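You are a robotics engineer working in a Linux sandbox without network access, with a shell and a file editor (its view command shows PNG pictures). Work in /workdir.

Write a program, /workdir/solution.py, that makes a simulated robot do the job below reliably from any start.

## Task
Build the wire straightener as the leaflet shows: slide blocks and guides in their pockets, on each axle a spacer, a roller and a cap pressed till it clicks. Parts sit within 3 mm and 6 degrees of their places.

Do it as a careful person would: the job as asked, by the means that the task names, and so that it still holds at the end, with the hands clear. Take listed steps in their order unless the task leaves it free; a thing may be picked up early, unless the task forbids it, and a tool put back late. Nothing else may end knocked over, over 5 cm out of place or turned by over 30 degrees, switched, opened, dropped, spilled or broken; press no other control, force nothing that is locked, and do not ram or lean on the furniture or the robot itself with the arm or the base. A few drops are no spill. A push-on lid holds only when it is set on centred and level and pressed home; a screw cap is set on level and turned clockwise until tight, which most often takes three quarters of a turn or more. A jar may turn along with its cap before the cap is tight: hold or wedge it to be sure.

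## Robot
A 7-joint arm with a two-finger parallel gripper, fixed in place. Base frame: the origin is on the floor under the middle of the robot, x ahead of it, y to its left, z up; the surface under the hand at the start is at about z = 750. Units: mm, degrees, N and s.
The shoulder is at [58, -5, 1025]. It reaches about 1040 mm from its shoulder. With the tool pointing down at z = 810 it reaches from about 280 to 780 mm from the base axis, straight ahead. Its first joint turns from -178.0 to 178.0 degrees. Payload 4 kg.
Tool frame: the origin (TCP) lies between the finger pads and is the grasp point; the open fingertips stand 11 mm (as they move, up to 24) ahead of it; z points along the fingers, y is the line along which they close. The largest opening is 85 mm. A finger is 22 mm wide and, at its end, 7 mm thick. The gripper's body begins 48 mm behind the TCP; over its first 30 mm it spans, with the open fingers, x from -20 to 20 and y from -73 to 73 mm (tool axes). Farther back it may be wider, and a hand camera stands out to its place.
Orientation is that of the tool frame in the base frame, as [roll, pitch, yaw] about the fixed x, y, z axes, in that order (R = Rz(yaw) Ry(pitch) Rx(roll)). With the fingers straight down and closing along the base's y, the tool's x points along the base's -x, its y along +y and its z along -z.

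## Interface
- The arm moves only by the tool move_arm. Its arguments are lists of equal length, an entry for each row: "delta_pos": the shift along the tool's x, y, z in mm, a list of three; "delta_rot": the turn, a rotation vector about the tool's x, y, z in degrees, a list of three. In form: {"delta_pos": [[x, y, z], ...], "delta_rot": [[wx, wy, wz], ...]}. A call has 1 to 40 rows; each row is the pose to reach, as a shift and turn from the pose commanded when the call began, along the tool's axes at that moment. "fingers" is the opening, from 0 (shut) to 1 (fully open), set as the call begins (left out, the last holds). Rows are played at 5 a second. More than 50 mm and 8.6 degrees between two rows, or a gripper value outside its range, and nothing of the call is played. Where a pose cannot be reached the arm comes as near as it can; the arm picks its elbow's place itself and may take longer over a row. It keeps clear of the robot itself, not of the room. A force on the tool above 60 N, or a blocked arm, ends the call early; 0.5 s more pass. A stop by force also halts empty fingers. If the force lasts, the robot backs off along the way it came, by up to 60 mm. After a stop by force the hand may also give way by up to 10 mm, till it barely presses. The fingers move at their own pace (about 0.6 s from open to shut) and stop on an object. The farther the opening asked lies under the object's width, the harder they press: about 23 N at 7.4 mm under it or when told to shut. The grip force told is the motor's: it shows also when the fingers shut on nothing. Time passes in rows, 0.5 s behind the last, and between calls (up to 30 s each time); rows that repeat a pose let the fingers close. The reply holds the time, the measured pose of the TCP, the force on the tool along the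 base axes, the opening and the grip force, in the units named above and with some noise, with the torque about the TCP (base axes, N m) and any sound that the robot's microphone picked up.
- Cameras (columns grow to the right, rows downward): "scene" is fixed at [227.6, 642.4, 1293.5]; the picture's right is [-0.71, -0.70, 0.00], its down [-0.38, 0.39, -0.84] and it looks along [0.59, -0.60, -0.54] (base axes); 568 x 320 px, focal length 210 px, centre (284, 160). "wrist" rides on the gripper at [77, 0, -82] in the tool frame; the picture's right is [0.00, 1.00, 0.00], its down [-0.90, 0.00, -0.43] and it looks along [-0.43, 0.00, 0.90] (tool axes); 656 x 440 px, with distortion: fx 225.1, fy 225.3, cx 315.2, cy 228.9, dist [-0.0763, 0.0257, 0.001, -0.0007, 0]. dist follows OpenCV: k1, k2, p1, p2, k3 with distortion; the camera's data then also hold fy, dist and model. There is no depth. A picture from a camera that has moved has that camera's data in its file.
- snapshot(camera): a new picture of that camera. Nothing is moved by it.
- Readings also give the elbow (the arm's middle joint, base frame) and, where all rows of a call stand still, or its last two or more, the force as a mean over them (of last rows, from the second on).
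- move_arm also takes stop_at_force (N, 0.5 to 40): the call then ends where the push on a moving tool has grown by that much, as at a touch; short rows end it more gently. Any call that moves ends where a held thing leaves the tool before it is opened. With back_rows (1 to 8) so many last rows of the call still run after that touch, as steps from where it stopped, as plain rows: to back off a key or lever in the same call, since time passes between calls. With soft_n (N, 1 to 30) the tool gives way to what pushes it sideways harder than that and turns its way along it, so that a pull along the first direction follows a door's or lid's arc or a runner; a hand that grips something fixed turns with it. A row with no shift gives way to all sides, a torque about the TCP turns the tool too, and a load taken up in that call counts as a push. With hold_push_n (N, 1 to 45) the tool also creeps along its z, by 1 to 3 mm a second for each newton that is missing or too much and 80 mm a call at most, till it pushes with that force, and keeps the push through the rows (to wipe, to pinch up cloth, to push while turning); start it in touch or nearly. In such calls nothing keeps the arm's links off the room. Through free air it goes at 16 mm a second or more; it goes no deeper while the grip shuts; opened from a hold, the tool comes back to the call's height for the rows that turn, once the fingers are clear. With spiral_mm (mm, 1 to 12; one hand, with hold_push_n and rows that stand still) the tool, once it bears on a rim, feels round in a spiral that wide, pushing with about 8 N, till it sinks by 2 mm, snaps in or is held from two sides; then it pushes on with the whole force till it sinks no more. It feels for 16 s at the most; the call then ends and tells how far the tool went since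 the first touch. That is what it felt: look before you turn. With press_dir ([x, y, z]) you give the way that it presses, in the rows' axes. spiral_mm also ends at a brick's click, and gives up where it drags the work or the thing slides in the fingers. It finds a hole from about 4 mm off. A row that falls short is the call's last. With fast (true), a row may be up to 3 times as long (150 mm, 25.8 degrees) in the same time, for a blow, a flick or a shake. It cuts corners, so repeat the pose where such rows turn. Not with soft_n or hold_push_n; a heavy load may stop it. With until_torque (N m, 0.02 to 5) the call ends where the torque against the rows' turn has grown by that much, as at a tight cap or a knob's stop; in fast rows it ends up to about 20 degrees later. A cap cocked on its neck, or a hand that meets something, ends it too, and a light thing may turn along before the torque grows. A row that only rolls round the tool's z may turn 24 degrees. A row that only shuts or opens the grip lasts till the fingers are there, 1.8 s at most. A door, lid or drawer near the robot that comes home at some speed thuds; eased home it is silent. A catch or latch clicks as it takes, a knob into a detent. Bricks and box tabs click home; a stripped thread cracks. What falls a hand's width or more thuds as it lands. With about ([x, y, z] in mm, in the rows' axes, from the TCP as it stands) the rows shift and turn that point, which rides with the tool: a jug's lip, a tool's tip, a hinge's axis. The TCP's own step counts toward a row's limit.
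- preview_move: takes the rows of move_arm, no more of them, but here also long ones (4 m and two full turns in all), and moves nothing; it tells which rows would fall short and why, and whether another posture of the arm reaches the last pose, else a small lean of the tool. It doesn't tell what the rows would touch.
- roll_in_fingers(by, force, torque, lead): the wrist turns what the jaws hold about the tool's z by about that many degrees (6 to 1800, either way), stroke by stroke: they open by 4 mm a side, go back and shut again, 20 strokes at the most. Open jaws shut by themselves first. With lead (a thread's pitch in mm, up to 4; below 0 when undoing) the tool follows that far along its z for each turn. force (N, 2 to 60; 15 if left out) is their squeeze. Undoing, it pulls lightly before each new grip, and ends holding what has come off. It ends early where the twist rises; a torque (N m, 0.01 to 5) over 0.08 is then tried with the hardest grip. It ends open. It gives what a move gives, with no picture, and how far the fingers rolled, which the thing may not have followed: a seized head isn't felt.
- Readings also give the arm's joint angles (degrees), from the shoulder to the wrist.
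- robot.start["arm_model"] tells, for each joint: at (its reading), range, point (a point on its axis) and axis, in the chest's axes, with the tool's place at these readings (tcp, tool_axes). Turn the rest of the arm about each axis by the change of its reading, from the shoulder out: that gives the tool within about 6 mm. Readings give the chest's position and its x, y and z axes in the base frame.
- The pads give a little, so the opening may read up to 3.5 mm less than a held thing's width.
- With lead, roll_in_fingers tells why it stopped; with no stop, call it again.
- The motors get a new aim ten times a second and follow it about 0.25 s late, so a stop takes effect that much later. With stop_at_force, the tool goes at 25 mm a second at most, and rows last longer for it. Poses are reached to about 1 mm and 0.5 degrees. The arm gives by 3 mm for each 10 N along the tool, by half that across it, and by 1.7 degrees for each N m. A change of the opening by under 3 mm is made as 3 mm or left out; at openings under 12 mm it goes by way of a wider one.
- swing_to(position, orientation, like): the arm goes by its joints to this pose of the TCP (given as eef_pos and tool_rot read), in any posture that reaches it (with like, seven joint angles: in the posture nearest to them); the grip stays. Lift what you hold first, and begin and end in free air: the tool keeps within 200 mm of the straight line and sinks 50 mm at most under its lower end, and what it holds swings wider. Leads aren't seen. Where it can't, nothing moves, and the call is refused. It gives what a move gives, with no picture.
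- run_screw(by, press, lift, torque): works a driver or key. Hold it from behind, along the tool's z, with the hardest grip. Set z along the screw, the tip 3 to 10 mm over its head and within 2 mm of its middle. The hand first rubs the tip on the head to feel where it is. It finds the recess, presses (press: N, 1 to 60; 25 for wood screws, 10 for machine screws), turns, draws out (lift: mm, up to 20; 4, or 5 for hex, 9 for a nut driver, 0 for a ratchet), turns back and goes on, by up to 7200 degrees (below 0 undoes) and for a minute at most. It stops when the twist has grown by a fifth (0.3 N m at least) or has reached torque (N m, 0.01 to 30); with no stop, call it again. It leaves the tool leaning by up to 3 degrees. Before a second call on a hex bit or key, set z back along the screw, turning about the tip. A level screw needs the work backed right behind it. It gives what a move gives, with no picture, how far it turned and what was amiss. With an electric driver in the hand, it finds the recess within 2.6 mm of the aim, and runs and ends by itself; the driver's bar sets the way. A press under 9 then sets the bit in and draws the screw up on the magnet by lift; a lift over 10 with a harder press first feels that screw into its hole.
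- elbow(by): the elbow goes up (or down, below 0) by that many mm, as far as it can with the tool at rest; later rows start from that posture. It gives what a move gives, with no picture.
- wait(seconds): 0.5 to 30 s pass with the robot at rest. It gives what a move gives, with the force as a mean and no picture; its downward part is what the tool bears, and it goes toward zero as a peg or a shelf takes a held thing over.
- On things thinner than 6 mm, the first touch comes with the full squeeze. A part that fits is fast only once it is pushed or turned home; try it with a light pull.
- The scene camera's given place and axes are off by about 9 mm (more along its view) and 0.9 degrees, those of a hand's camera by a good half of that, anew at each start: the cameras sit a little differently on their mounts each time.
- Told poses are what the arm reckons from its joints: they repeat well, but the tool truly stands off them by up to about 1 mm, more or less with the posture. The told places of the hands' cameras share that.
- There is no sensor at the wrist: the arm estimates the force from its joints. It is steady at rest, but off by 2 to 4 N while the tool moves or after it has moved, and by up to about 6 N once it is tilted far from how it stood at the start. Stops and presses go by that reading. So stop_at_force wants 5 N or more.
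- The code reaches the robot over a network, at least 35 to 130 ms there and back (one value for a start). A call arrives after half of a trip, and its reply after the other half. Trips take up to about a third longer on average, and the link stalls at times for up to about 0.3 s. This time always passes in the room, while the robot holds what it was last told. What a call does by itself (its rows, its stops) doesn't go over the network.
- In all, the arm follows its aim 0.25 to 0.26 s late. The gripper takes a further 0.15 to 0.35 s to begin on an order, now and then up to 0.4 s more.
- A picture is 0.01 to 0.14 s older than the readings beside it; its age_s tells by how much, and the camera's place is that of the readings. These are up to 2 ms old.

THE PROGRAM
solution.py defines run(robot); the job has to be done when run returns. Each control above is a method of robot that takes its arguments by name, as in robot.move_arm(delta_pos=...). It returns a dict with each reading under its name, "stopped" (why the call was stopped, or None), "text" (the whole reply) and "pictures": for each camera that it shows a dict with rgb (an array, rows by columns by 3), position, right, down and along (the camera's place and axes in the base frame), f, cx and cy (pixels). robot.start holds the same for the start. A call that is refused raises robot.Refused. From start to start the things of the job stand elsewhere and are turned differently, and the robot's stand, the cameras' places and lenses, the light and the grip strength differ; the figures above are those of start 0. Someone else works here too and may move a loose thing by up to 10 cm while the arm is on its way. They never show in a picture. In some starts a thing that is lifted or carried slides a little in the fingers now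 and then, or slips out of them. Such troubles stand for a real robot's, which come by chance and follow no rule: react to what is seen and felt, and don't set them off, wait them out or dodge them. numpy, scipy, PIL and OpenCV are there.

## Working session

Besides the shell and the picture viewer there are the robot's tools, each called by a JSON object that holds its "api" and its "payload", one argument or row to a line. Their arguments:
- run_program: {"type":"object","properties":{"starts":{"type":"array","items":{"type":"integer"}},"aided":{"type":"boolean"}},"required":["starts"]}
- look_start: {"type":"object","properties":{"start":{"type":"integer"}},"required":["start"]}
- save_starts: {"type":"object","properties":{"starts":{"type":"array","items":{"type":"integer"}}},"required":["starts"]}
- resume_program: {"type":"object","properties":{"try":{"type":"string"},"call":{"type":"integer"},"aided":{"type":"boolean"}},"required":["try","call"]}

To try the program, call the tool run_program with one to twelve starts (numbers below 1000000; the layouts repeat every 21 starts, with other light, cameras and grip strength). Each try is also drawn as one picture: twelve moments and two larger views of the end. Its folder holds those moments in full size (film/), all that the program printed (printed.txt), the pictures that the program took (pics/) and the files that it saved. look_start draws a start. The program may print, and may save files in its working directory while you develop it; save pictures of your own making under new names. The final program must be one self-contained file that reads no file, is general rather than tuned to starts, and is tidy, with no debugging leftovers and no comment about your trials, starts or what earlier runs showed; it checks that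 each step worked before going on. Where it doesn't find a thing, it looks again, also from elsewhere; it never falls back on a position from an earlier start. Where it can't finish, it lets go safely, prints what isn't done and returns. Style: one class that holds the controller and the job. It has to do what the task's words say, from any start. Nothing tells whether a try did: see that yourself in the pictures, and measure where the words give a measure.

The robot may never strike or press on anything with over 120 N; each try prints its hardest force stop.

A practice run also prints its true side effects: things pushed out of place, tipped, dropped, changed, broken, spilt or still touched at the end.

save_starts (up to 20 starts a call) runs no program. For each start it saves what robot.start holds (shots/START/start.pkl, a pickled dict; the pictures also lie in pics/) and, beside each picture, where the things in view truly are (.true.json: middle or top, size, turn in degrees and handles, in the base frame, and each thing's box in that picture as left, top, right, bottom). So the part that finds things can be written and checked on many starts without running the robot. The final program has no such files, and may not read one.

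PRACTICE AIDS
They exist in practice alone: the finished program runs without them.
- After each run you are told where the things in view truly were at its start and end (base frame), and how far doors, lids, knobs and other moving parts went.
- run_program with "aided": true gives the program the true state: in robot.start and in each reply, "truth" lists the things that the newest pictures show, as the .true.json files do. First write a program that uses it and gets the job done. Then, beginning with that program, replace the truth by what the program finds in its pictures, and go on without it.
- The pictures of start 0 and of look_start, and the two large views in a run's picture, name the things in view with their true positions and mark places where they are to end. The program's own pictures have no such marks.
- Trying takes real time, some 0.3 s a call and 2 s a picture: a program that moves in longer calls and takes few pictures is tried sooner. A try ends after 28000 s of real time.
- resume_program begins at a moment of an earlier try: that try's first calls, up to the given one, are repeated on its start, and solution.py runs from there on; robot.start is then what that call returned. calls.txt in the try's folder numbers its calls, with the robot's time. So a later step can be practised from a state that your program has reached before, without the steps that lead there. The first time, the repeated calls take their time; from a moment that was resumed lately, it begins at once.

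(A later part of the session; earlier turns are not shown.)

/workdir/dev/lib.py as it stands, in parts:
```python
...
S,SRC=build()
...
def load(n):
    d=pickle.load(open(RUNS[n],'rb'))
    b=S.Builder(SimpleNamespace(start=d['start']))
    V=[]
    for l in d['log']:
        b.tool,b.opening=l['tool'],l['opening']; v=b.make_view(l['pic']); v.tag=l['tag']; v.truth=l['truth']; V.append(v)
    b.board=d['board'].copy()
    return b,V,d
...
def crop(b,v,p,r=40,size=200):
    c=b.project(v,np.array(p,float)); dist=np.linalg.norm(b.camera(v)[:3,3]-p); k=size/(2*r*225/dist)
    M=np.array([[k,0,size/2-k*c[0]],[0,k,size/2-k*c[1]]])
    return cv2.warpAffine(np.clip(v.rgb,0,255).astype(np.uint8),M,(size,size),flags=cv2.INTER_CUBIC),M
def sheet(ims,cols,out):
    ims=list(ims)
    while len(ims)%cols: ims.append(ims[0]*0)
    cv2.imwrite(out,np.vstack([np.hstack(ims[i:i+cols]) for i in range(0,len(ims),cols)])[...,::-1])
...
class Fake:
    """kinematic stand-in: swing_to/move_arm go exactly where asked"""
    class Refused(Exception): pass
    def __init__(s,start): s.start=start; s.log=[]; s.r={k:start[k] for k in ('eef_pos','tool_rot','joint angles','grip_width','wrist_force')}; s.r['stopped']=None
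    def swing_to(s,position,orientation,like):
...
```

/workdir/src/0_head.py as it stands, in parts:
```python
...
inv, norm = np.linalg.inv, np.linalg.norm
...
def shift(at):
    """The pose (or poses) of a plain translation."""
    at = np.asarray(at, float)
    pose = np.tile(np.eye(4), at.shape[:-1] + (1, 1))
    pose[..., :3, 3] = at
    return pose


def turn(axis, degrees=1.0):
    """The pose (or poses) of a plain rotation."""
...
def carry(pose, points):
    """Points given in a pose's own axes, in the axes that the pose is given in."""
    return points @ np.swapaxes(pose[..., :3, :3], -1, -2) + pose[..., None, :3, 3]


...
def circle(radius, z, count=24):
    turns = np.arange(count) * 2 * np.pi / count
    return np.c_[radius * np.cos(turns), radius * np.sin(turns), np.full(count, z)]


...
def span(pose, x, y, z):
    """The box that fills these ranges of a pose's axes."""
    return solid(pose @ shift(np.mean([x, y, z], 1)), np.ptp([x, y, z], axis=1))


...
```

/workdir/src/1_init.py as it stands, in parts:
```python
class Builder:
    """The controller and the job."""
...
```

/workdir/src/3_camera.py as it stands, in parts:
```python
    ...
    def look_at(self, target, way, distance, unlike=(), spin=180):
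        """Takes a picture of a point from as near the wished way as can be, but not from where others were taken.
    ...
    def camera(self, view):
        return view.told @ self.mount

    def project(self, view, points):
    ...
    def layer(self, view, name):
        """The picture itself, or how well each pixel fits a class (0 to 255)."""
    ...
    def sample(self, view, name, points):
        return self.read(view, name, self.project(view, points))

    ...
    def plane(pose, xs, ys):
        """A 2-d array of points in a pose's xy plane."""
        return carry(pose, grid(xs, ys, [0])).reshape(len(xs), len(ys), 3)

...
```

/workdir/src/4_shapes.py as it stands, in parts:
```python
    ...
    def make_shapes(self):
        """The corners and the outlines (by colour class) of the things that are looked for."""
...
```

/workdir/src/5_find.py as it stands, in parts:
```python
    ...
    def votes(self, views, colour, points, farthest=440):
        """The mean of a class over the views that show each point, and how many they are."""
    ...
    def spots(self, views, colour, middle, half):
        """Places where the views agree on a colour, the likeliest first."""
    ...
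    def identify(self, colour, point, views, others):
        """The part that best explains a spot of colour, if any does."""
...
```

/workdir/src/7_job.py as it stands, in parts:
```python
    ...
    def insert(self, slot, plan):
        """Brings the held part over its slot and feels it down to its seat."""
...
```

```bash
cd /workdir/runs/009_start4 && ls | head -50 | tr '\n' ' '; cut -c1-230 log.txt | head -120
```

```text
calls.txt film film.png log.txt pics printed.txt solution.py view001.pkl view002.pkl view003.pkl view004.pkl view005.pkl view006.pkl view007.pkl view008.pkl view009.pkl view010.pkl view011.pkl view012.pkl view013.pkl view014.pkl view015.pkl view016.pkl view017.pkl view018.pkl view019.pkl view020.pkl view021.pkl view022.pkl view023.pkl view024.pkl view025.pkl view026.pkl view027.pkl view028.pkl view029.pkl view030.pkl view031.pkl view032.pkl view033.pkl view034.pkl    0.0 #0 p0 > survey 
  28.8 #22 p11  fit board n10 d[ 5.7 -2.7 -0.7] r[-0. -0.  0.] m0.05
  28.8 #22 p11  fit bed n10 d[ 1.6 -0.1 -0.5] r[-0.   0.6 -0. ] m0.26
  28.8 #22 p11    {kind=block pose=<[535.4 318.  770. ] z[  0   0 100] yaw-176> score=0.44 tilt=0 misfit=0.24 sure=True}
  28.8 #22 p11    {kind=block pose=<[482.5 297.8 770. ] z[  0   0 100] yaw-136> score=0.57 tilt=0 misfit=0.19 sure=True}
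  28.8 #22 p11    {kind=guide pose=<[ 682.7 -249.5  771.6] z[  0   0 100] yaw115> score=0.42 tilt=0 misfit=0.06 sure=True}
  28.8 #22 p11    {kind=spacer pose=<[542.8 -55.9 766. ] z[  0   0 100] yaw87> score=0.64 tilt=0 misfit=0.07 sure=True}
  28.8 #22 p11    {kind=spacer pose=<[ 683.8 -194.8  766. ] z[  0   0 100] yaw97> score=0.59 tilt=0 misfit=0.10 sure=True}
  28.8 #22 p11    {kind=spacer pose=<[713.5 -38.6 766. ] z[  0   0 100] yaw83> score=0.60 tilt=0 misfit=0.13 sure=True}
  28.8 #22 p11    {kind=spacer pose=<[570.6 104.2 766. ] z[  0   0 100] yaw85> score=0.62 tilt=0 misfit=0.07 sure=True}
  28.8 #22 p11    {kind=spacer pose=<[520.7  83.9 765.9] z[  0   0 100] yaw85> score=0.60 tilt=0 misfit=0.09 sure=True}
  28.8 #22 p11    {kind=spacer pose=<[ 556.7 -173.7  770. ] z[-81  59   0] yaw-126> score=0.30 tilt=90 misfit=0.56 sure=True}
  28.8 #22 p11    {kind=guide pose=<[ 558.3 -179.5  789.3] z[  1 -16  99] yaw144> score=0.18 tilt=28 misfit=0.60 sure=False}
  28.8 #22 p11    {kind=cap pose=<[ 607.5 -275.7  755.4] z[  0   0 100] yaw86> score=0.56 tilt=0 misfit=0.05 sure=True}
  28.8 #22 p11    {kind=cap pose=<[ 729.6 -128.5  767.3] z[  0   0 100] yaw96> score=0.52 tilt=0 misfit=0.06 sure=True}
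  28.8 #22 p11    {kind=cap pose=<[571.8  41.2 767.3] z[  0   0 100] yaw87> score=0.55 tilt=0 misfit=0.06 sure=True}
  28.8 #22 p11    {kind=cap pose=<[666.6 198.1 767.1] z[  0   0 100] yaw80> score=0.55 tilt=0 misfit=0.05 sure=True}
  28.8 #22 p11    {kind=cap pose=<[486.7  32.8 767.2] z[  0   0 100] yaw92> score=0.56 tilt=0 misfit=0.07 sure=True}
  28.8 #22 p11    {kind=roller pose=<[620.8 216.1 766.6] z[  0   0 100] yaw88> score=0.85 tilt=0 misfit=0.22 sure=True}
  28.8 #22 p11    {kind=roller pose=<[527.7 132.1 767. ] z[  0   0 100] yaw95> score=0.85 tilt=0 misfit=0.21 sure=True}
  28.8 #22 p11    {kind=roller pose=<[597.4 431.9 766.9] z[  0   0 100] yaw97> score=0.80 tilt=0 misfit=0.25 sure=True}
  28.8 #22 p11    {kind=roller pose=<[662.4 365.  767. ] z[  0   0 100] yaw87> score=0.82 tilt=0 misfit=0.19 sure=True}
  28.8 #22 p11    {kind=roller pose=<[653.4 431.  767. ] z[  0   0 100] yaw87> score=0.82 tilt=0 misfit=0.22 sure=True}
  28.8 #22 p11 > step [{kind=block at=[-14.  33.] filled=False}]
  28.8 #22 p11  > examine [{kind=block pose=<[482.5 297.8 770. ] z[  0   0 100] yaw-136> score=0.57 tilt=0 misfit=0.19 sure=True}]
  41.0 #26 p13  < examine {kind=block pose=<[482.9 297.7 769.9] z[  0   0 100] yaw-136> score=0.58 tilt=0 misfit=0.17 sure=True}
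  41.0 #26 p13  > plan_fitting 
  41.0 #26 p13  < plan_fitting {start=<[482.9 297.7 769.9] z[  0   0 100] yaw-136> goal=<[722.6 162.3 783.1] z[  1   0 100] yaw-90> tool=<[ 2.2  0.  25.5] z[  -9    0 -100] yaw90> width=26.00 extras=[14, 14] cost=2.64 tilt=-5}
  41.0 #26 p13  > pick 
        #27 move_arm [0. 0. 0.] {'fingers': 0.47058823529411764} -> [470.4 273.3 856.9] F[-1.1  1.3 -0.7] w40.5  
  54.3 #31 p14   fit block n1 d[-1.2  1.  -0.2] r[0.  0.  0.3] m0.15
        #32 move_arm [-3.8  0.  24.6] {'stop_at_force': 12} -> [480.1 300.2 815.3] F[0.4 1.1 0.7] w40.5  
        #33 move_arm [-1.8 -0.1 19.9] {'stop_at_force': 8} -> [479.9 300.6 795.5] F[-0.1  0.5  0.8] w40.5  
        #34 move_arm [0.4 0.  0.3] {'stop_at_force': 8} -> [480.8 300.3 795.7] F[-0.6  1.2  0.2] w40.5  
        #35 move_arm [-0.5  0.5  0.4] {'stop_at_force': 8} -> [480.1 300.7 794.7] F[-0.5  1.1  0.2] w40.5  
        #36 move_arm [0. 0. 0.] {'fingers': 0.0} -> [479.6 300.2 795. ] F[-0.1  1.1 -0.1] w26.0  
        #37 move_arm [  3.6   0.1 -44.9] {} -> [479.7 300.2 840.2] F[-1.2  1.1 -0.7] w26.0  
  63.4 #37 p14  > insert 
  68.1 #39 p14   > aim 
        #40 move_arm [-2.6  0.  29.4] {'stop_at_force': 10} -> [720.  162.  823.7] F[ 0.1  0.8 -0.3] w26.0  
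  70.5 #41 p15    fit block n1 d[-0.4 -0.9  0.3] r[-0.  0. -0.] m0.26
  70.5 #41 p15    fit bed n1 d[-1.6  0.1  0.1] r[ 0.  -0.4  0. ] m0.17
  70.5 #41 p15   < aim <[720.8 162.4 783.1] z[  0   0 100] yaw-90>
        #42 move_arm [-1.7 -1.3  3.5] {'stop_at_force': 8} -> [718.2 163.8 820.4] F[-0.4  0.5 -1.2] w26.0  
        #43 move_arm [0.3 0.5 0.4] {'stop_at_force': 8} -> [719.  163.4 819.3] F[-0.3  0.7 -0.8] w26.0  
        #44 move_arm [-0.4  0.1 -0.8] {'stop_at_force': 8} -> [718.4 162.7 821.2] F[-0.3  1.  -1.8] w26.0  
        #45 move_arm [-1.4  0.  15.6] {'stop_at_force': 8} -> [718.5 163.  808.8] F[-2.7 -0.1  5.3] w26.0  
        #46 move_arm [0. 0. 0.] {'fingers': 0.47058823529411764} -> [718.4 163.1 808.9] F[-0.6  0.5 -0.1] w40.0  
        #47 move_arm [  3.8  -0.1 -44.8] {'stop_at_force': 15} -> [718.  163.  850.1] F[-1.6 -0.3 -0.5] w40.0  
  81.0 #48 p16   > is_seated 
  81.0 #48 p16    fit block n1 d[-3.  -0.4  0. ] r[ 0.  0. -0.] m0.24
  81.0 #48 p16   < is_seated False
  81.0 #48 p16   ! insert: the block doesn't sit in its place
  81.0 #48 p16  ! step: the block doesn't sit in its place
  81.0 #48 p16 > recover 
        #49 move_arm [  2.6  -0.1 -29.9] {'stop_at_force': 15} -> [717.7 163.3 879.9] F[-0.3  0.4 -1.6] w40.0  
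  83.1 #49 p16  > search [[482.5 297.8 770. ]]
  97.5 #55 p19     {kind=guide pose=<[ 682.7 -249.5  771.6] z[  0   0 100] yaw115> score=0.42 tilt=0 misfit=0.06 sure=True}
  97.5 #55 p19     {kind=spacer pose=<[542.8 -55.9 766. ] z[  0   0 100] yaw87> score=0.64 tilt=0 misfit=0.07 sure=True}
  97.5 #55 p19     {kind=spacer pose=<[ 683.8 -194.8  766. ] z[  0   0 100] yaw97> score=0.59 tilt=0 misfit=0.10 sure=True}
  97.5 #55 p19     {kind=spacer pose=<[713.5 -38.6 766. ] z[  0   0 100] yaw83> score=0.60 tilt=0 misfit=0.13 sure=True}
  97.5 #55 p19     {kind=spacer pose=<[570.6 104.2 766. ] z[  0   0 100] yaw85> score=0.62 tilt=0 misfit=0.07 sure=True}
  97.5 #55 p19     {kind=spacer pose=<[520.7  83.9 765.9] z[  0   0 100] yaw85> score=0.60 tilt=0 misfit=0.09 sure=True}
  97.5 #55 p19     {kind=spacer pose=<[ 556.7 -173.7  770. ] z[-81  59   0] yaw-126> score=0.30 tilt=90 misfit=0.56 sure=True}
  97.5 #55 p19     {kind=guide pose=<[ 558.3 -179.5  789.3] z[  1 -16  99] yaw144> score=0.18 tilt=28 misfit=0.60 sure=False}
  97.5 #55 p19     {kind=cap pose=<[ 607.5 -275.7  755.4] z[  0   0 100] yaw86> score=0.56 tilt=0 misfit=0.05 sure=True}
  97.5 #55 p19     {kind=cap pose=<[ 729.6 -128.5  767.3] z[  0   0 100] yaw96> score=0.52 tilt=0 misfit=0.06 sure=True}
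  97.5 #55 p19     {kind=cap pose=<[571.8  41.2 767.3] z[  0   0 100] yaw87> score=0.55 tilt=0 misfit=0.06 sure=True}
  97.5 #55 p19     {kind=cap pose=<[666.6 198.1 767.1] z[  0   0 100] yaw80> score=0.55 tilt=0 misfit=0.05 sure=True}
  97.5 #55 p19     {kind=cap pose=<[486.7  32.8 767.2] z[  0   0 100] yaw92> score=0.56 tilt=0 misfit=0.07 sure=True}
  97.5 #55 p19     {kind=roller pose=<[527.7 132.1 767. ] z[  0   0 100] yaw95> score=0.85 tilt=0 misfit=0.21 sure=True}
  97.5 #55 p19     {kind=roller pose=<[662.4 365.  767. ] z[  0   0 100] yaw87> score=0.82 tilt=0 misfit=0.19 sure=True}
  97.5 #55 p19     {kind=roller pose=<[653.4 431.  767. ] z[  0   0 100] yaw87> score=0.82 tilt=0 misfit=0.22 sure=True}
  97.5 #55 p19     {kind=block pose=<[534.9 318.  770.1] z[  0   0 100] yaw-176> score=0.44 tilt=0 misfit=0.30 sure=True}
  97.5 #55 p19     {kind=roller pose=<[619.8 216.5 767.1] z[  0   0 100] yaw99> score=0.81 tilt=0 misfit=0.27 sure=True}
  97.5 #55 p19     {kind=roller pose=<[596.8 431.7 767.1] z[  0   0 100] yaw63> score=0.82 tilt=0 misfit=0.29 sure=True}
  97.5 #55 p19 > step [{kind=block at=[-14.  33.] filled=False}]
  97.5 #55 p19  > examine [{kind=block pose=<[534.9 318.  770.1] z[  0   0 100] yaw-176> score=0.44 tilt=0 misfit=0.30 sure=True}]
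 104.8 #59 p21  < examine {kind=block pose=<[535.8 317.8 770.1] z[  0   0 100] yaw-176> score=0.65 tilt=0 misfit=0.15 sure=True}
 104.8 #59 p21  > plan_fitting 
 104.8 #59 p21  < plan_fitting {start=<[535.8 317.8 770.1] z[  0   0 100] yaw4> goal=<[722.6 162.3 783.1] z[  1   0 100] yaw-90> tool=<[ 2.2  0.  25.5] z[  -9    0 -100] yaw90> width=26.00 extras=[14, 14] cost=2.53 tilt=-5}
 104.8 #59 p21  > pick 
        #60 move_arm [0. 0. 0.] {'fingers': 0.47058823529411764} -> [521.9 293.6 856.7] F[-0.7  0.8 -0.7] w40.0  
 110.3 #62 p22   fit block n1 d[-0.6 -0.7 -0.2] r[-0.  0. -0.] m0.27
        #63 move_arm [-2.9 -0.3 24.7] {'stop_at_force': 12} -> [534.9 314.7 814.9] F[-0.6  0.9  1.2] w40.0  
        #64 move_arm [-1.4  0.4 19.4] {'stop_at_force': 8} -> [535.9 314.5 796.1] F[-1.5  0.8 -0.2] w40.0  
        #65 move_arm [ 0.4 -0.5  0.7] {'stop_at_force': 8} -> [535.  315.7 795.5] F[-1.2  1.  -0.3] w40.0  
        #66 move_arm [-0.8  0.3  0. ] {'stop_at_force': 8} -> [535.9 315.2 795.3] F[-0.9  1.3 -0.3] w40.0  
        #67 move_arm [0. 0. 0.] {'fingers': 0.0} -> [535.8 315.1 795.3] F[-1.4  1.4  0.3] w26.0  
        #68 move_arm [  4.1  -0.2 -44.8] {} -> [535.7 314.8 840.6] F[ 0.8  0.9 -2.2] w26.0  
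 119.3 #68 p22  > insert 
 124.2 #69 p22   > aim 
        #70 move_arm [-2.8 -0.1 29.5] {'stop_at_force': 10} -> [720.9 163.4 839.9] F[-1.5  0.4  0. ] w26.0 stopped in row 3: the force on the tool changed by as much as was asked; the commanded pose now lies on the row's line, as 
 125.9 #71 p23    fit block n1 d[ 2.1 -1.3 -1.3] r[-0. -0. -0.] m0.50
 125.9 #71 p23    fit block n1 d[ 5.6 -1.4  1.5] r[  0.  -19.9  -0.2] m0.42
 125.9 #71 p23    fit block n1 d[ 5.2 -1.2  3.6] r[-0.  -3.6 -0.1] m0.50
 125.9 #71 p23    fit block n1 d[ 1.  -0.5  3.3] r[ 0.  -1.3  0.1] m0.58
 125.9 #71 p23    fit block n1 d[ 2.  -1.4  0.9] r[  0.  -16.3  -0.1] m0.43
 125.9 #71 p23    fit block n1 d[ 1.9 -1.4  4.1] r[-0.  -3.  -0.1] m0.46
 125.9 #71 p23    fit block n1 d[ 3.9 -0.9  3.1] r[ 0.  -5.8 -0.1] m0.60
 125.9 #71 p23    fit block n1 d[-0.3 -1.7  0.9] r[-0.  -5.2 -0.1] m0.44
 125.9 #71 p23    fit block n1 d[ 2.  -1.2  2.2] r[ 0.  -3.8 -0.1] m0.52
 125.9 #71 p23    fit block n1 d[-0.1 -0.5  2.2] r[0.  2.2 0.1] m0.59
 125.9 #71 p23    fit bed n1 d[-1.5 -0.   0.2] r[ 0.  -0.3  0. ] m0.17
 125.9 #71 p23   < aim <[721.  162.3 783.2] z[  1   0 100] yaw-90>
        #72 move_arm [ 3.5 -0.2 21. ] {'stop_at_force': 8} -> [724.9 164.6 840.7] F[0.  1.5 0.3] w26.0 stopped in row 3: the force on the tool changed by as much as was asked; the commanded pose now lies on the row's line, as far 
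        #73 move_arm [ 1.5  0.2 35.4] {'stop_at_force': 8} -> [726.5 165.6 840.4] F[-1.   0.9  0.5] w26.0 stopped in row 5: the force on the tool changed by as much as was asked; the commanded pose now lies on the row's line, as f
        #74 move_arm [-0.2 -0.  -5. ] {} -> [725.4 165.8 844.9] F[-1.   0.6 -2.5] w26.0  
 130.1 #74 p23   > aim 
        #75 move_arm [ 3.2  2.2 22.7] {'stop_at_force': 10} -> [727.7 165.1 841. ] F[3.2 1.2 4.5] w26.0  
 131.5 #76 p24    fit block n1 d[0.  0.2 0. ] r[-0. -0. -0.] m0.50
 131.5 #76 p24    fit block n1 d[3.8 0.2 0.2] r[ 0.  -4.3 -0.1] m0.48
 131.5 #76 p24    fit block n1 d[1.4 0.8 1. ] r[-0.   4.2  0.1] m0.52
 131.5 #76 p24    fit block n1 d[-1.1  1.3  2.8] r[-0.   6.   0.1] m0.55
 131.5 #76 p24    fit block n1 d[1.1 0.2 1.1] r[-0.  -1.1 -0.1] m0.48
 131.5 #76 p24    fit block n1 d[0.4 0.3 4.5] r[-0.   1.5 -0.1] m0.49
 131.5 #76 p24    fit block n1 d[-2.9  0.9  5.2] r[-0.   5.9  0.1] m0.54
 131.5 #76 p24    fit block n1 d[-1.4 -0.2  1.8] r[-0.   5.1 -0.1] m0.49
 131.5 #76 p24    fit block n1 d[ 6.3 -0.5  6.1] r[ 0.  10.9 -0. ] m0.48
 131.5 #76 p24    fit block n1 d[ 5.1 -0.3  7.6] r[-0.   3.1 -0.1] m0.70
```

View /workdir/runs/009_start4/film.png

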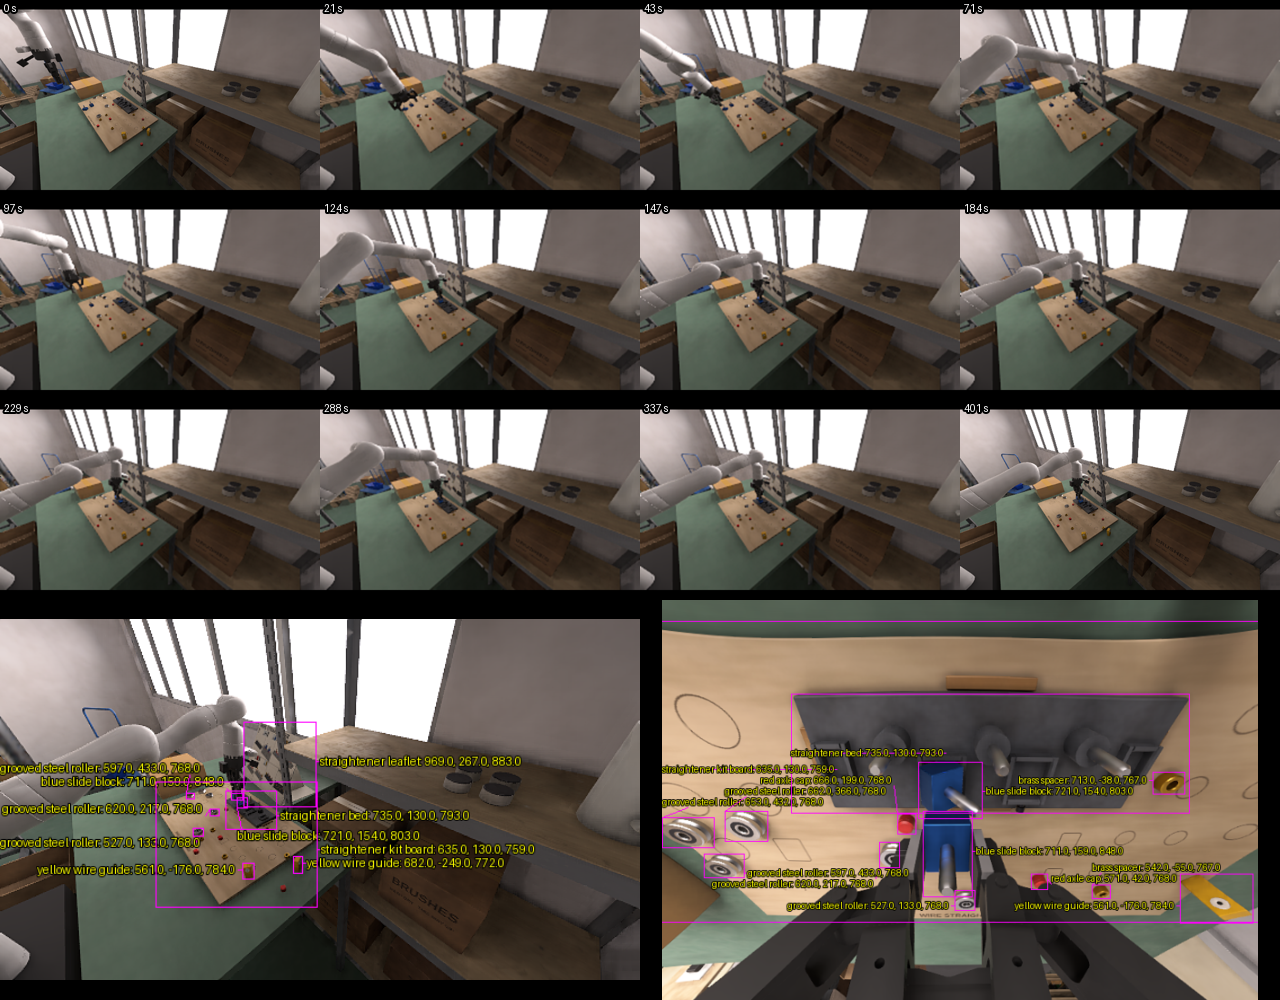

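```bash
cd /workdir/runs/009_start4 && grep -v "fit block\|move_arm\|{kind" log.txt | cut -c1-200 | tail -50; tail -5 calls.txt | cut -c1-400; head -30 calls.txt | cut -c1-200; ls -la --time-style=full-iso view0*.pkl | awk '{print $7,$9}' | cut -c1-8,19- | tr '\n' ' '
```

```text
  41.0 #26 p13  > pick 
  63.4 #37 p14  > insert 
  68.1 #39 p14   > aim 
  70.5 #41 p15    fit bed n1 d[-1.6  0.1  0.1] r[ 0.  -0.4  0. ] m0.17
  70.5 #41 p15   < aim <[720.8 162.4 783.1] z[  0   0 100] yaw-90>
  81.0 #48 p16   > is_seated 
  81.0 #48 p16   < is_seated False
  81.0 #48 p16   ! insert: the block doesn't sit in its place
  81.0 #48 p16  ! step: the block doesn't sit in its place
  81.0 #48 p16 > recover 
  83.1 #49 p16  > search [[482.5 297.8 770. ]]
 104.8 #59 p21  > plan_fitting 
 104.8 #59 p21  < plan_fitting {start=<[535.8 317.8 770.1] z[  0   0 100] yaw4> goal=<[722.6 162.3 783.1] z[  1   0 100] yaw-90> tool=<[ 2.2  0.  25.5] z[  -9    0 -100] yaw90> width=26.00 extras=[14,
 104.8 #59 p21  > pick 
 119.3 #68 p22  > insert 
 124.2 #69 p22   > aim 
 125.9 #71 p23    fit bed n1 d[-1.5 -0.   0.2] r[ 0.  -0.3  0. ] m0.17
 125.9 #71 p23   < aim <[721.  162.3 783.2] z[  1   0 100] yaw-90>
 130.1 #74 p23   > aim 
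 131.5 #76 p24    fit bed n1 d[-2.   0.3  0.1] r[-0.1 -0.4  0.1] m0.16
 131.5 #76 p24   < aim <[720.4 162.6 783. ] z[  0   0 100] yaw-90>
 171.5 #111 p24   > aim 
 172.6 #113 p25    fit bed n1 d[-2.  -0.1  0.1] r[-0.  -0.5  0.1] m0.21
 172.6 #113 p25   < aim <[720.4 162.3 783.1] z[  0   0 100] yaw-90>
 224.8 #158 p25   ! insert: the block won't go in
 224.8 #158 p25  ! step: the block won't go in
 224.8 #158 p25 > recover 
 229.2 #159 p25  < plan_staging {start=<[697.5 158.5 841.3] z[-13  -2  99] yaw-90> goal=<[500.6 324.2 769.2] z[  0   0 100] yaw-70> tool=<[-0.   0.  16.8] z[   0    0 -100] yaw90> width=26.00 extras=[
 229.2 #159 p25  > set_down 
 240.9 #164 p25  > search [[534.9 318.  770.1]]
 260.8 #174 p30  > plan_fitting 
 260.8 #174 p30  < plan_fitting {start=<[497.4 322.5 769.9] z[  0   0 100] yaw-70> goal=<[722.6 162.3 783.1] z[  1   0 100] yaw-90> tool=<[ 2.2  0.  25.5] z[  -9    0 -100] yaw90> width=26.00 extras=[
 260.8 #174 p30  > pick 
 278.8 #183 p31  > insert 
 281.6 #184 p31   > aim 
 283.4 #186 p32    fit bed n1 d[-1.5 -0.   0.2] r[ 0.  -0.3  0. ] m0.16
 283.4 #186 p32   < aim <[721.  162.3 783.2] z[  1   0 100] yaw-90>
 287.6 #189 p32   > aim 
 289.1 #191 p33    fit bed n1 d[-2.   0.4  0.1] r[-0.1 -0.5  0.1] m0.17
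 289.1 #191 p33   < aim <[720.4 162.7 783. ] z[  0   0 100] yaw-90>
 333.8 #224 p33   > aim 
 334.9 #226 p34    fit bed n1 d[-2.1 -0.1  0.2] r[-0.1 -0.5  0.1] m0.21
 334.9 #226 p34   < aim <[720.3 162.3 783.1] z[  0   0 100] yaw-90>
 399.5 #271 p34   ! insert: the block won't go in
 399.5 #271 p34  ! step: the block won't go in
 399.5 #271 p34 > recover 
 400.7 #272 p34  < plan_staging {start=<[707.9 158.1 834.5] z[ -4  -1 100] yaw-90> goal=<[500.6 324.2 769.2] z[  0   0 100] yaw-70> tool=<[-0.   0.  16.8] z[   0    0 -100] yaw90> width=26.00 extras=[
 400.7 #272 p34  > set_down 
 400.7 #272 p34   ! set_down: there is no way there
 400.7 #272 p34  ! recover: there is no way there
268 395.0 s move_arm
269 396.4 s move_arm
270 398.2 s move_arm
271 399.5 s move_arm
272 400.7 s move_arm
1 2.8 s swing_to
2 2.9 s snapshot
3 5.2 s swing_to
4 5.3 s snapshot
5 8.8 s swing_to
6 8.9 s snapshot
7 10.3 s swing_to
8 10.4 s snapshot
9 11.7 s swing_to
10 11.8 s snapshot
11 13.4 s swing_to
12 13.5 s snapshot
13 15.9 s swing_to
14 16.0 s snapshot
15 19.4 s swing_to
16 19.5 s snapshot
17 21.4 s swing_to
18 21.5 s snapshot
19 24.9 s swing_to
20 25.0 s snapshot
21 28.8 s swing_to
22 28.9 s snapshot
23 37.9 s swing_to
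24 38.0 s snapshot
25 41.0 s swing_to
26 41.1 s snapshot
27 43.4 s move_arm
28 44.5 s swing_to
29 53.4 s swing_to
30 54.3 s swing_to
22:08:41 view001.pkl 22:08:44 view002.pkl 22:08:46 view003.pkl 22:08:48 view004.pkl 22:08:49 view005.pkl 22:08:52 view006.pkl 22:08:54 view007.pkl 22:08:56 view008.pkl 22:08:58 view009.pkl 22:09:00 view010.pkl 22:09:02 view011.pkl 22:09:12 view012.pkl 22:09:14 view013.pkl 22:09:22 view014.pkl 22:09:36 view015.pkl 22:09:46 view016.pkl 22:09:50 view017.pkl 22:09:53 view018.pkl 22:09:59 view019.pkl 22:10:02 view020.pkl 22:10:05 view021.pkl 22:10:09 view022.pkl 22:10:29 view023.pkl 22:10:43 view024.pkl 22:12:14 view025.pkl 22:14:24 view026.pkl 22:14:28 view027.pkl 22:14:32 view028.pkl 22:14:35 view029.pkl 22:14:38 view030.pkl 22:14:43 view031.pkl 22:14:59 view032.pkl 22:15:14 view033.pkl 22:17:00 view034.pkl 
```

```bash
cd /workdir && export OMP_NUM_THREADS=1 OPENBLAS_NUM_THREADS=1 && cat >> dev/lib.py <<'E'
def runview(run,k):
    """builder in the state at picture k of a run, the view, and the truth"""
    d=glob.glob(f'/workdir/runs/{run:03d}_*' if isinstance(run,int) else f'/workdir/runs/{run}*')[0]
    v,state,truth=pickle.load(open(f'{d}/view{k:03d}.pkl','rb'))
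    b=S.Builder.__new__(S.Builder); vars(b).update(state); b.shapes=b.make_shapes(); b.hand_points={}; b.grip_lists={}
    return b,v,truth
np.set_printoptions(suppress=True,precision=2,linewidth=200)
E
cat > /tmp/dbg.py <<'E'
import sys; sys.path.insert(0,'/workdir/dev')
from lib import *
b,_,_=runview(9,12); V=[runview(9,k)[1] for k in range(2,12)]
p=np.array([561,-176,784.])
b.loose=[]
print(b.spots(V,'yellow',p,(60,60)))
ims=[crop(b,v,p,60,240)[0] for v in V if b.sample(v,'clear',p[None])[0]>.5]
sheet(ims,5,'/tmp/a.png')
for q in b.spots(V,'yellow',p,(60,60)):
    b.identify('yellow',q,V,[]); print(q,[(g.kind,g.tilt,round(g.score,2),round(g.misfit,2),g.pose[:3,3].round()) for g in b.last])
E
python /tmp/dbg.py
```

```text
[[ 581.   -171.    767.07]]
[ 581.   -171.    767.07] [('spacer', 0, np.float64(0.16), np.float64(0.68), array([ 583., -170.,  766.])), ('spacer', 28, np.float64(0.24), np.float64(0.63), array([ 567., -172.,  788.])), ('spacer', 48, np.float64(0.22), np.float64(0.69), array([ 578., -173.,  776.])), ('spacer', 70, np.float64(0.22), np.float64(0.63), array([ 576., -176.,  784.])), ('guide', 0, np.float64(0.19), np.float64(0.51), array([ 563., -177.,  784.])), ('guide', 28, np.float64(0.29), np.float64(0.47), array([ 572., -172.,  781.])), ('guide', 48, np.float64(0.24), np.float64(0.53), array([ 566., -175.,  779.]))]
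```

View /tmp/a.png

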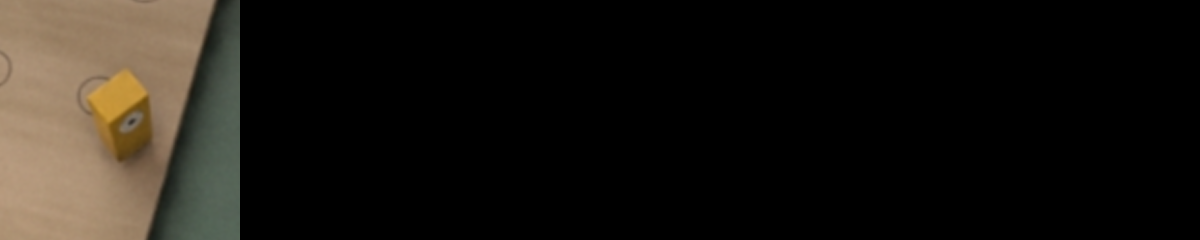

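```bash
cd /workdir && export OMP_NUM_THREADS=1 OPENBLAS_NUM_THREADS=1 && cat > /tmp/dbg.py <<'E'
import sys; sys.path.insert(0,'/workdir/dev')
from lib import *
b,_,_=runview(9,12); V=[runview(9,k)[1] for k in range(1,12)]
ims=[]
for v in V:
    im=v.rgb.copy(); im[b.layer(v,'clear')==0]//=3
    c=b.project(v,np.array([561,-176,784.])); cv2.circle(im,tuple(c.round().astype(int)),25,(255,0,255),2)
    ims.append(cv2.resize(im,None,fx=.5,fy=.5,interpolation=cv2.INTER_AREA)); print(b.camera(v)[:3,3].round(),b.camera(v)[:3,2])
sheet(ims,4,'/tmp/a.png')
E
python /tmp/dbg.py
```

```text
[ 479.  110. 1113.] [ 0.37 -0.16 -0.92]
[ 659. -209.  991.] [ 0.15 -0.11 -0.98]
[667. -37. 993.] [ 0.08 -0.01 -1.  ]
[668. 120. 993.] [ 0.07  0.   -1.  ]
[658. 300. 990.] [ 0.16 -0.1  -0.98]
[660. 429. 990.] [ 0.17 -0.08 -0.98]
[470. 455. 994.] [ 0.2  -0.21 -0.96]
[469. 270. 994.] [ 0.27 -0.09 -0.96]
[468. 134. 993.] [ 0.24 -0.16 -0.96]
[485. -37. 996.] [ 0.28 -0.06 -0.96]
[ 469. -225.  993.] [ 0.07  0.01 -1.  ]
```

View /tmp/a.png

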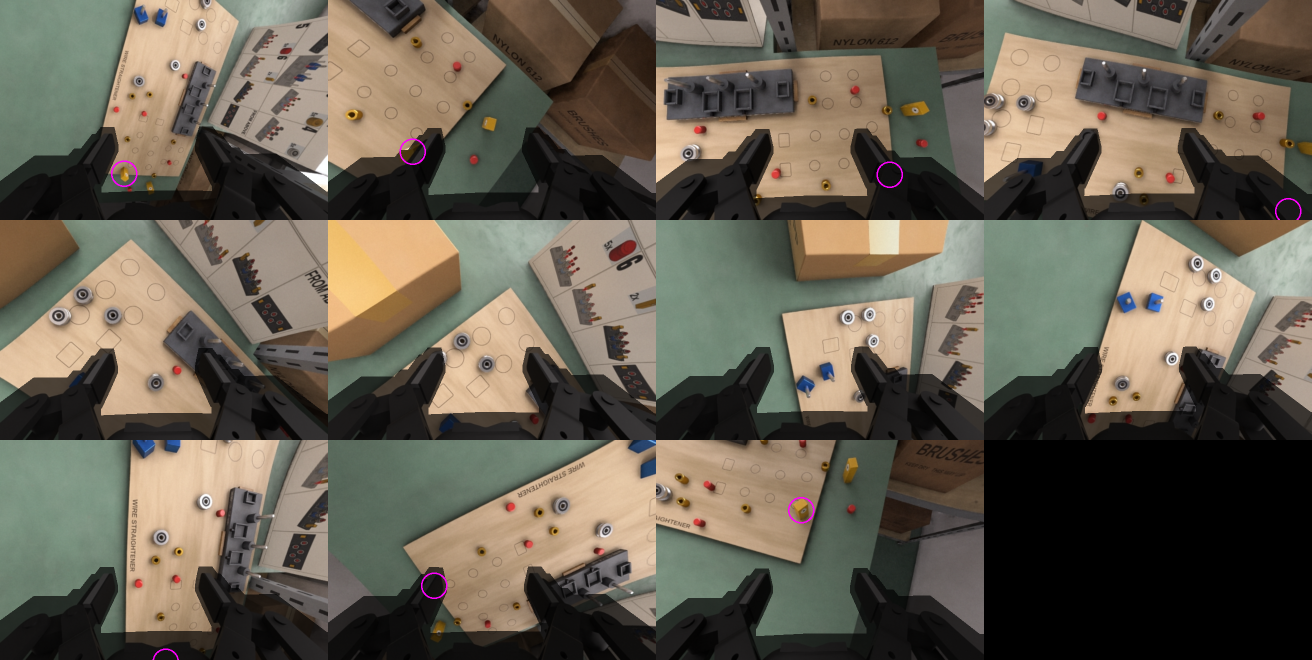

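```bash
cd /workdir && export OMP_NUM_THREADS=1 OPENBLAS_NUM_THREADS=1 && cat > dev/t_cover.py <<'E'
import sys; sys.path.insert(0,'/workdir/dev')
from lib import *
import copy
b0,v0,_=runview(9,12)
rel=np.linalg.inv(v0.tool)@v0.told
ims=[]
def pattern(k):
    if k==0: return [(x,y,180) for x,ys in ((130,(-360,-180,0,170,320)),(0,(300,150,-20,-190,-360)),(-130,(-340,-170,0,170,320))) for y in ys]
    if k==1: return [(x,y,s) for x,s,ys in ((120,180,(-360,-180,0,170,320)),(-10,180,(300,150,-20,-190,-360)),(-110,0,(-340,-170,0,170,320))) for y in ys]
    if k==2: return [(x,y,s) for x,s,ys in ((110,180,(-360,-180,0,170,320)),(-20,90,(300,150,-20,-190,-360)),(-130,180,(-340,-170,0,170,320))) for y in ys]
for k in range(3):
 for by,bx in ((80,635),(280,685)):
  for opening in (85,):
    b=runview(9,1)[0]; b.opening=opening
    b.board=S.shift([bx,by,756.]); b.mount=b0.mount
    b.furniture=[S.span(b.board,(-135,85),(398,630),(-6,104)),S.span(b.board,(210,600),(-900,-60),(-20,600)),S.span(b.board@S.shift([212,0,-6])@S.turn(S.Y,15),(0,300),(-100,900),(-50,600))]
    b.robot=Fake({'eef_pos':0,'tool_rot':0,'joint angles':b.joints,'grip_width':opening,'wrist_force':[0,0,0]})
    def look():
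        v=copy.copy(v0); v.maps={}; v.tool=b.tool; v.told=b.tool@rel; v.opening=opening; return v
    b.look=look
    V=[b.look_at(S.carry(b.board,np.array([[x,y,0.]]))[0],S.Z-.2*S.X,250,spin=s) for x,y,s in pattern(k)]
    pts=b.plane(b.board@S.shift([0,0,12]),np.arange(-260,205,4),np.arange(-480,400,4))
    c=b.votes(V,'dark',pts)[1]
    print(k,by,opening,'swing',sum(b.robot.log).round(),len(b.robot.log),'counts',np.bincount(c.astype(int).ravel())[:6])
    ims.append(cv2.resize(cv2.applyColorMap((np.minimum(c,5)*50).astype(np.uint8),cv2.COLORMAP_JET),None,fx=2,fy=2,interpolation=0)[...,::-1])
sheet(ims,2,'/tmp/a.png')
E
python dev/t_cover.py
```

```text
0 80 85 swing 443.0 15 counts [  19  950 1247 2977 4411 3774]
0 280 85 swing 512.0 15 counts [   6 1156 1764 2046 3800 3643]
1 80 85 swing 476.0 15 counts [   7  105 1276 3209 4385 4342]
1 280 85 swing 513.0 15 counts [  28  241 1971 3245 3315 4427]
2 80 85 swing 369.0 15 counts [ 213  796 1353 1680 4399 5579]
2 280 85 swing 437.0 15 counts [  57  675 1887 3063 4518 5365]
```

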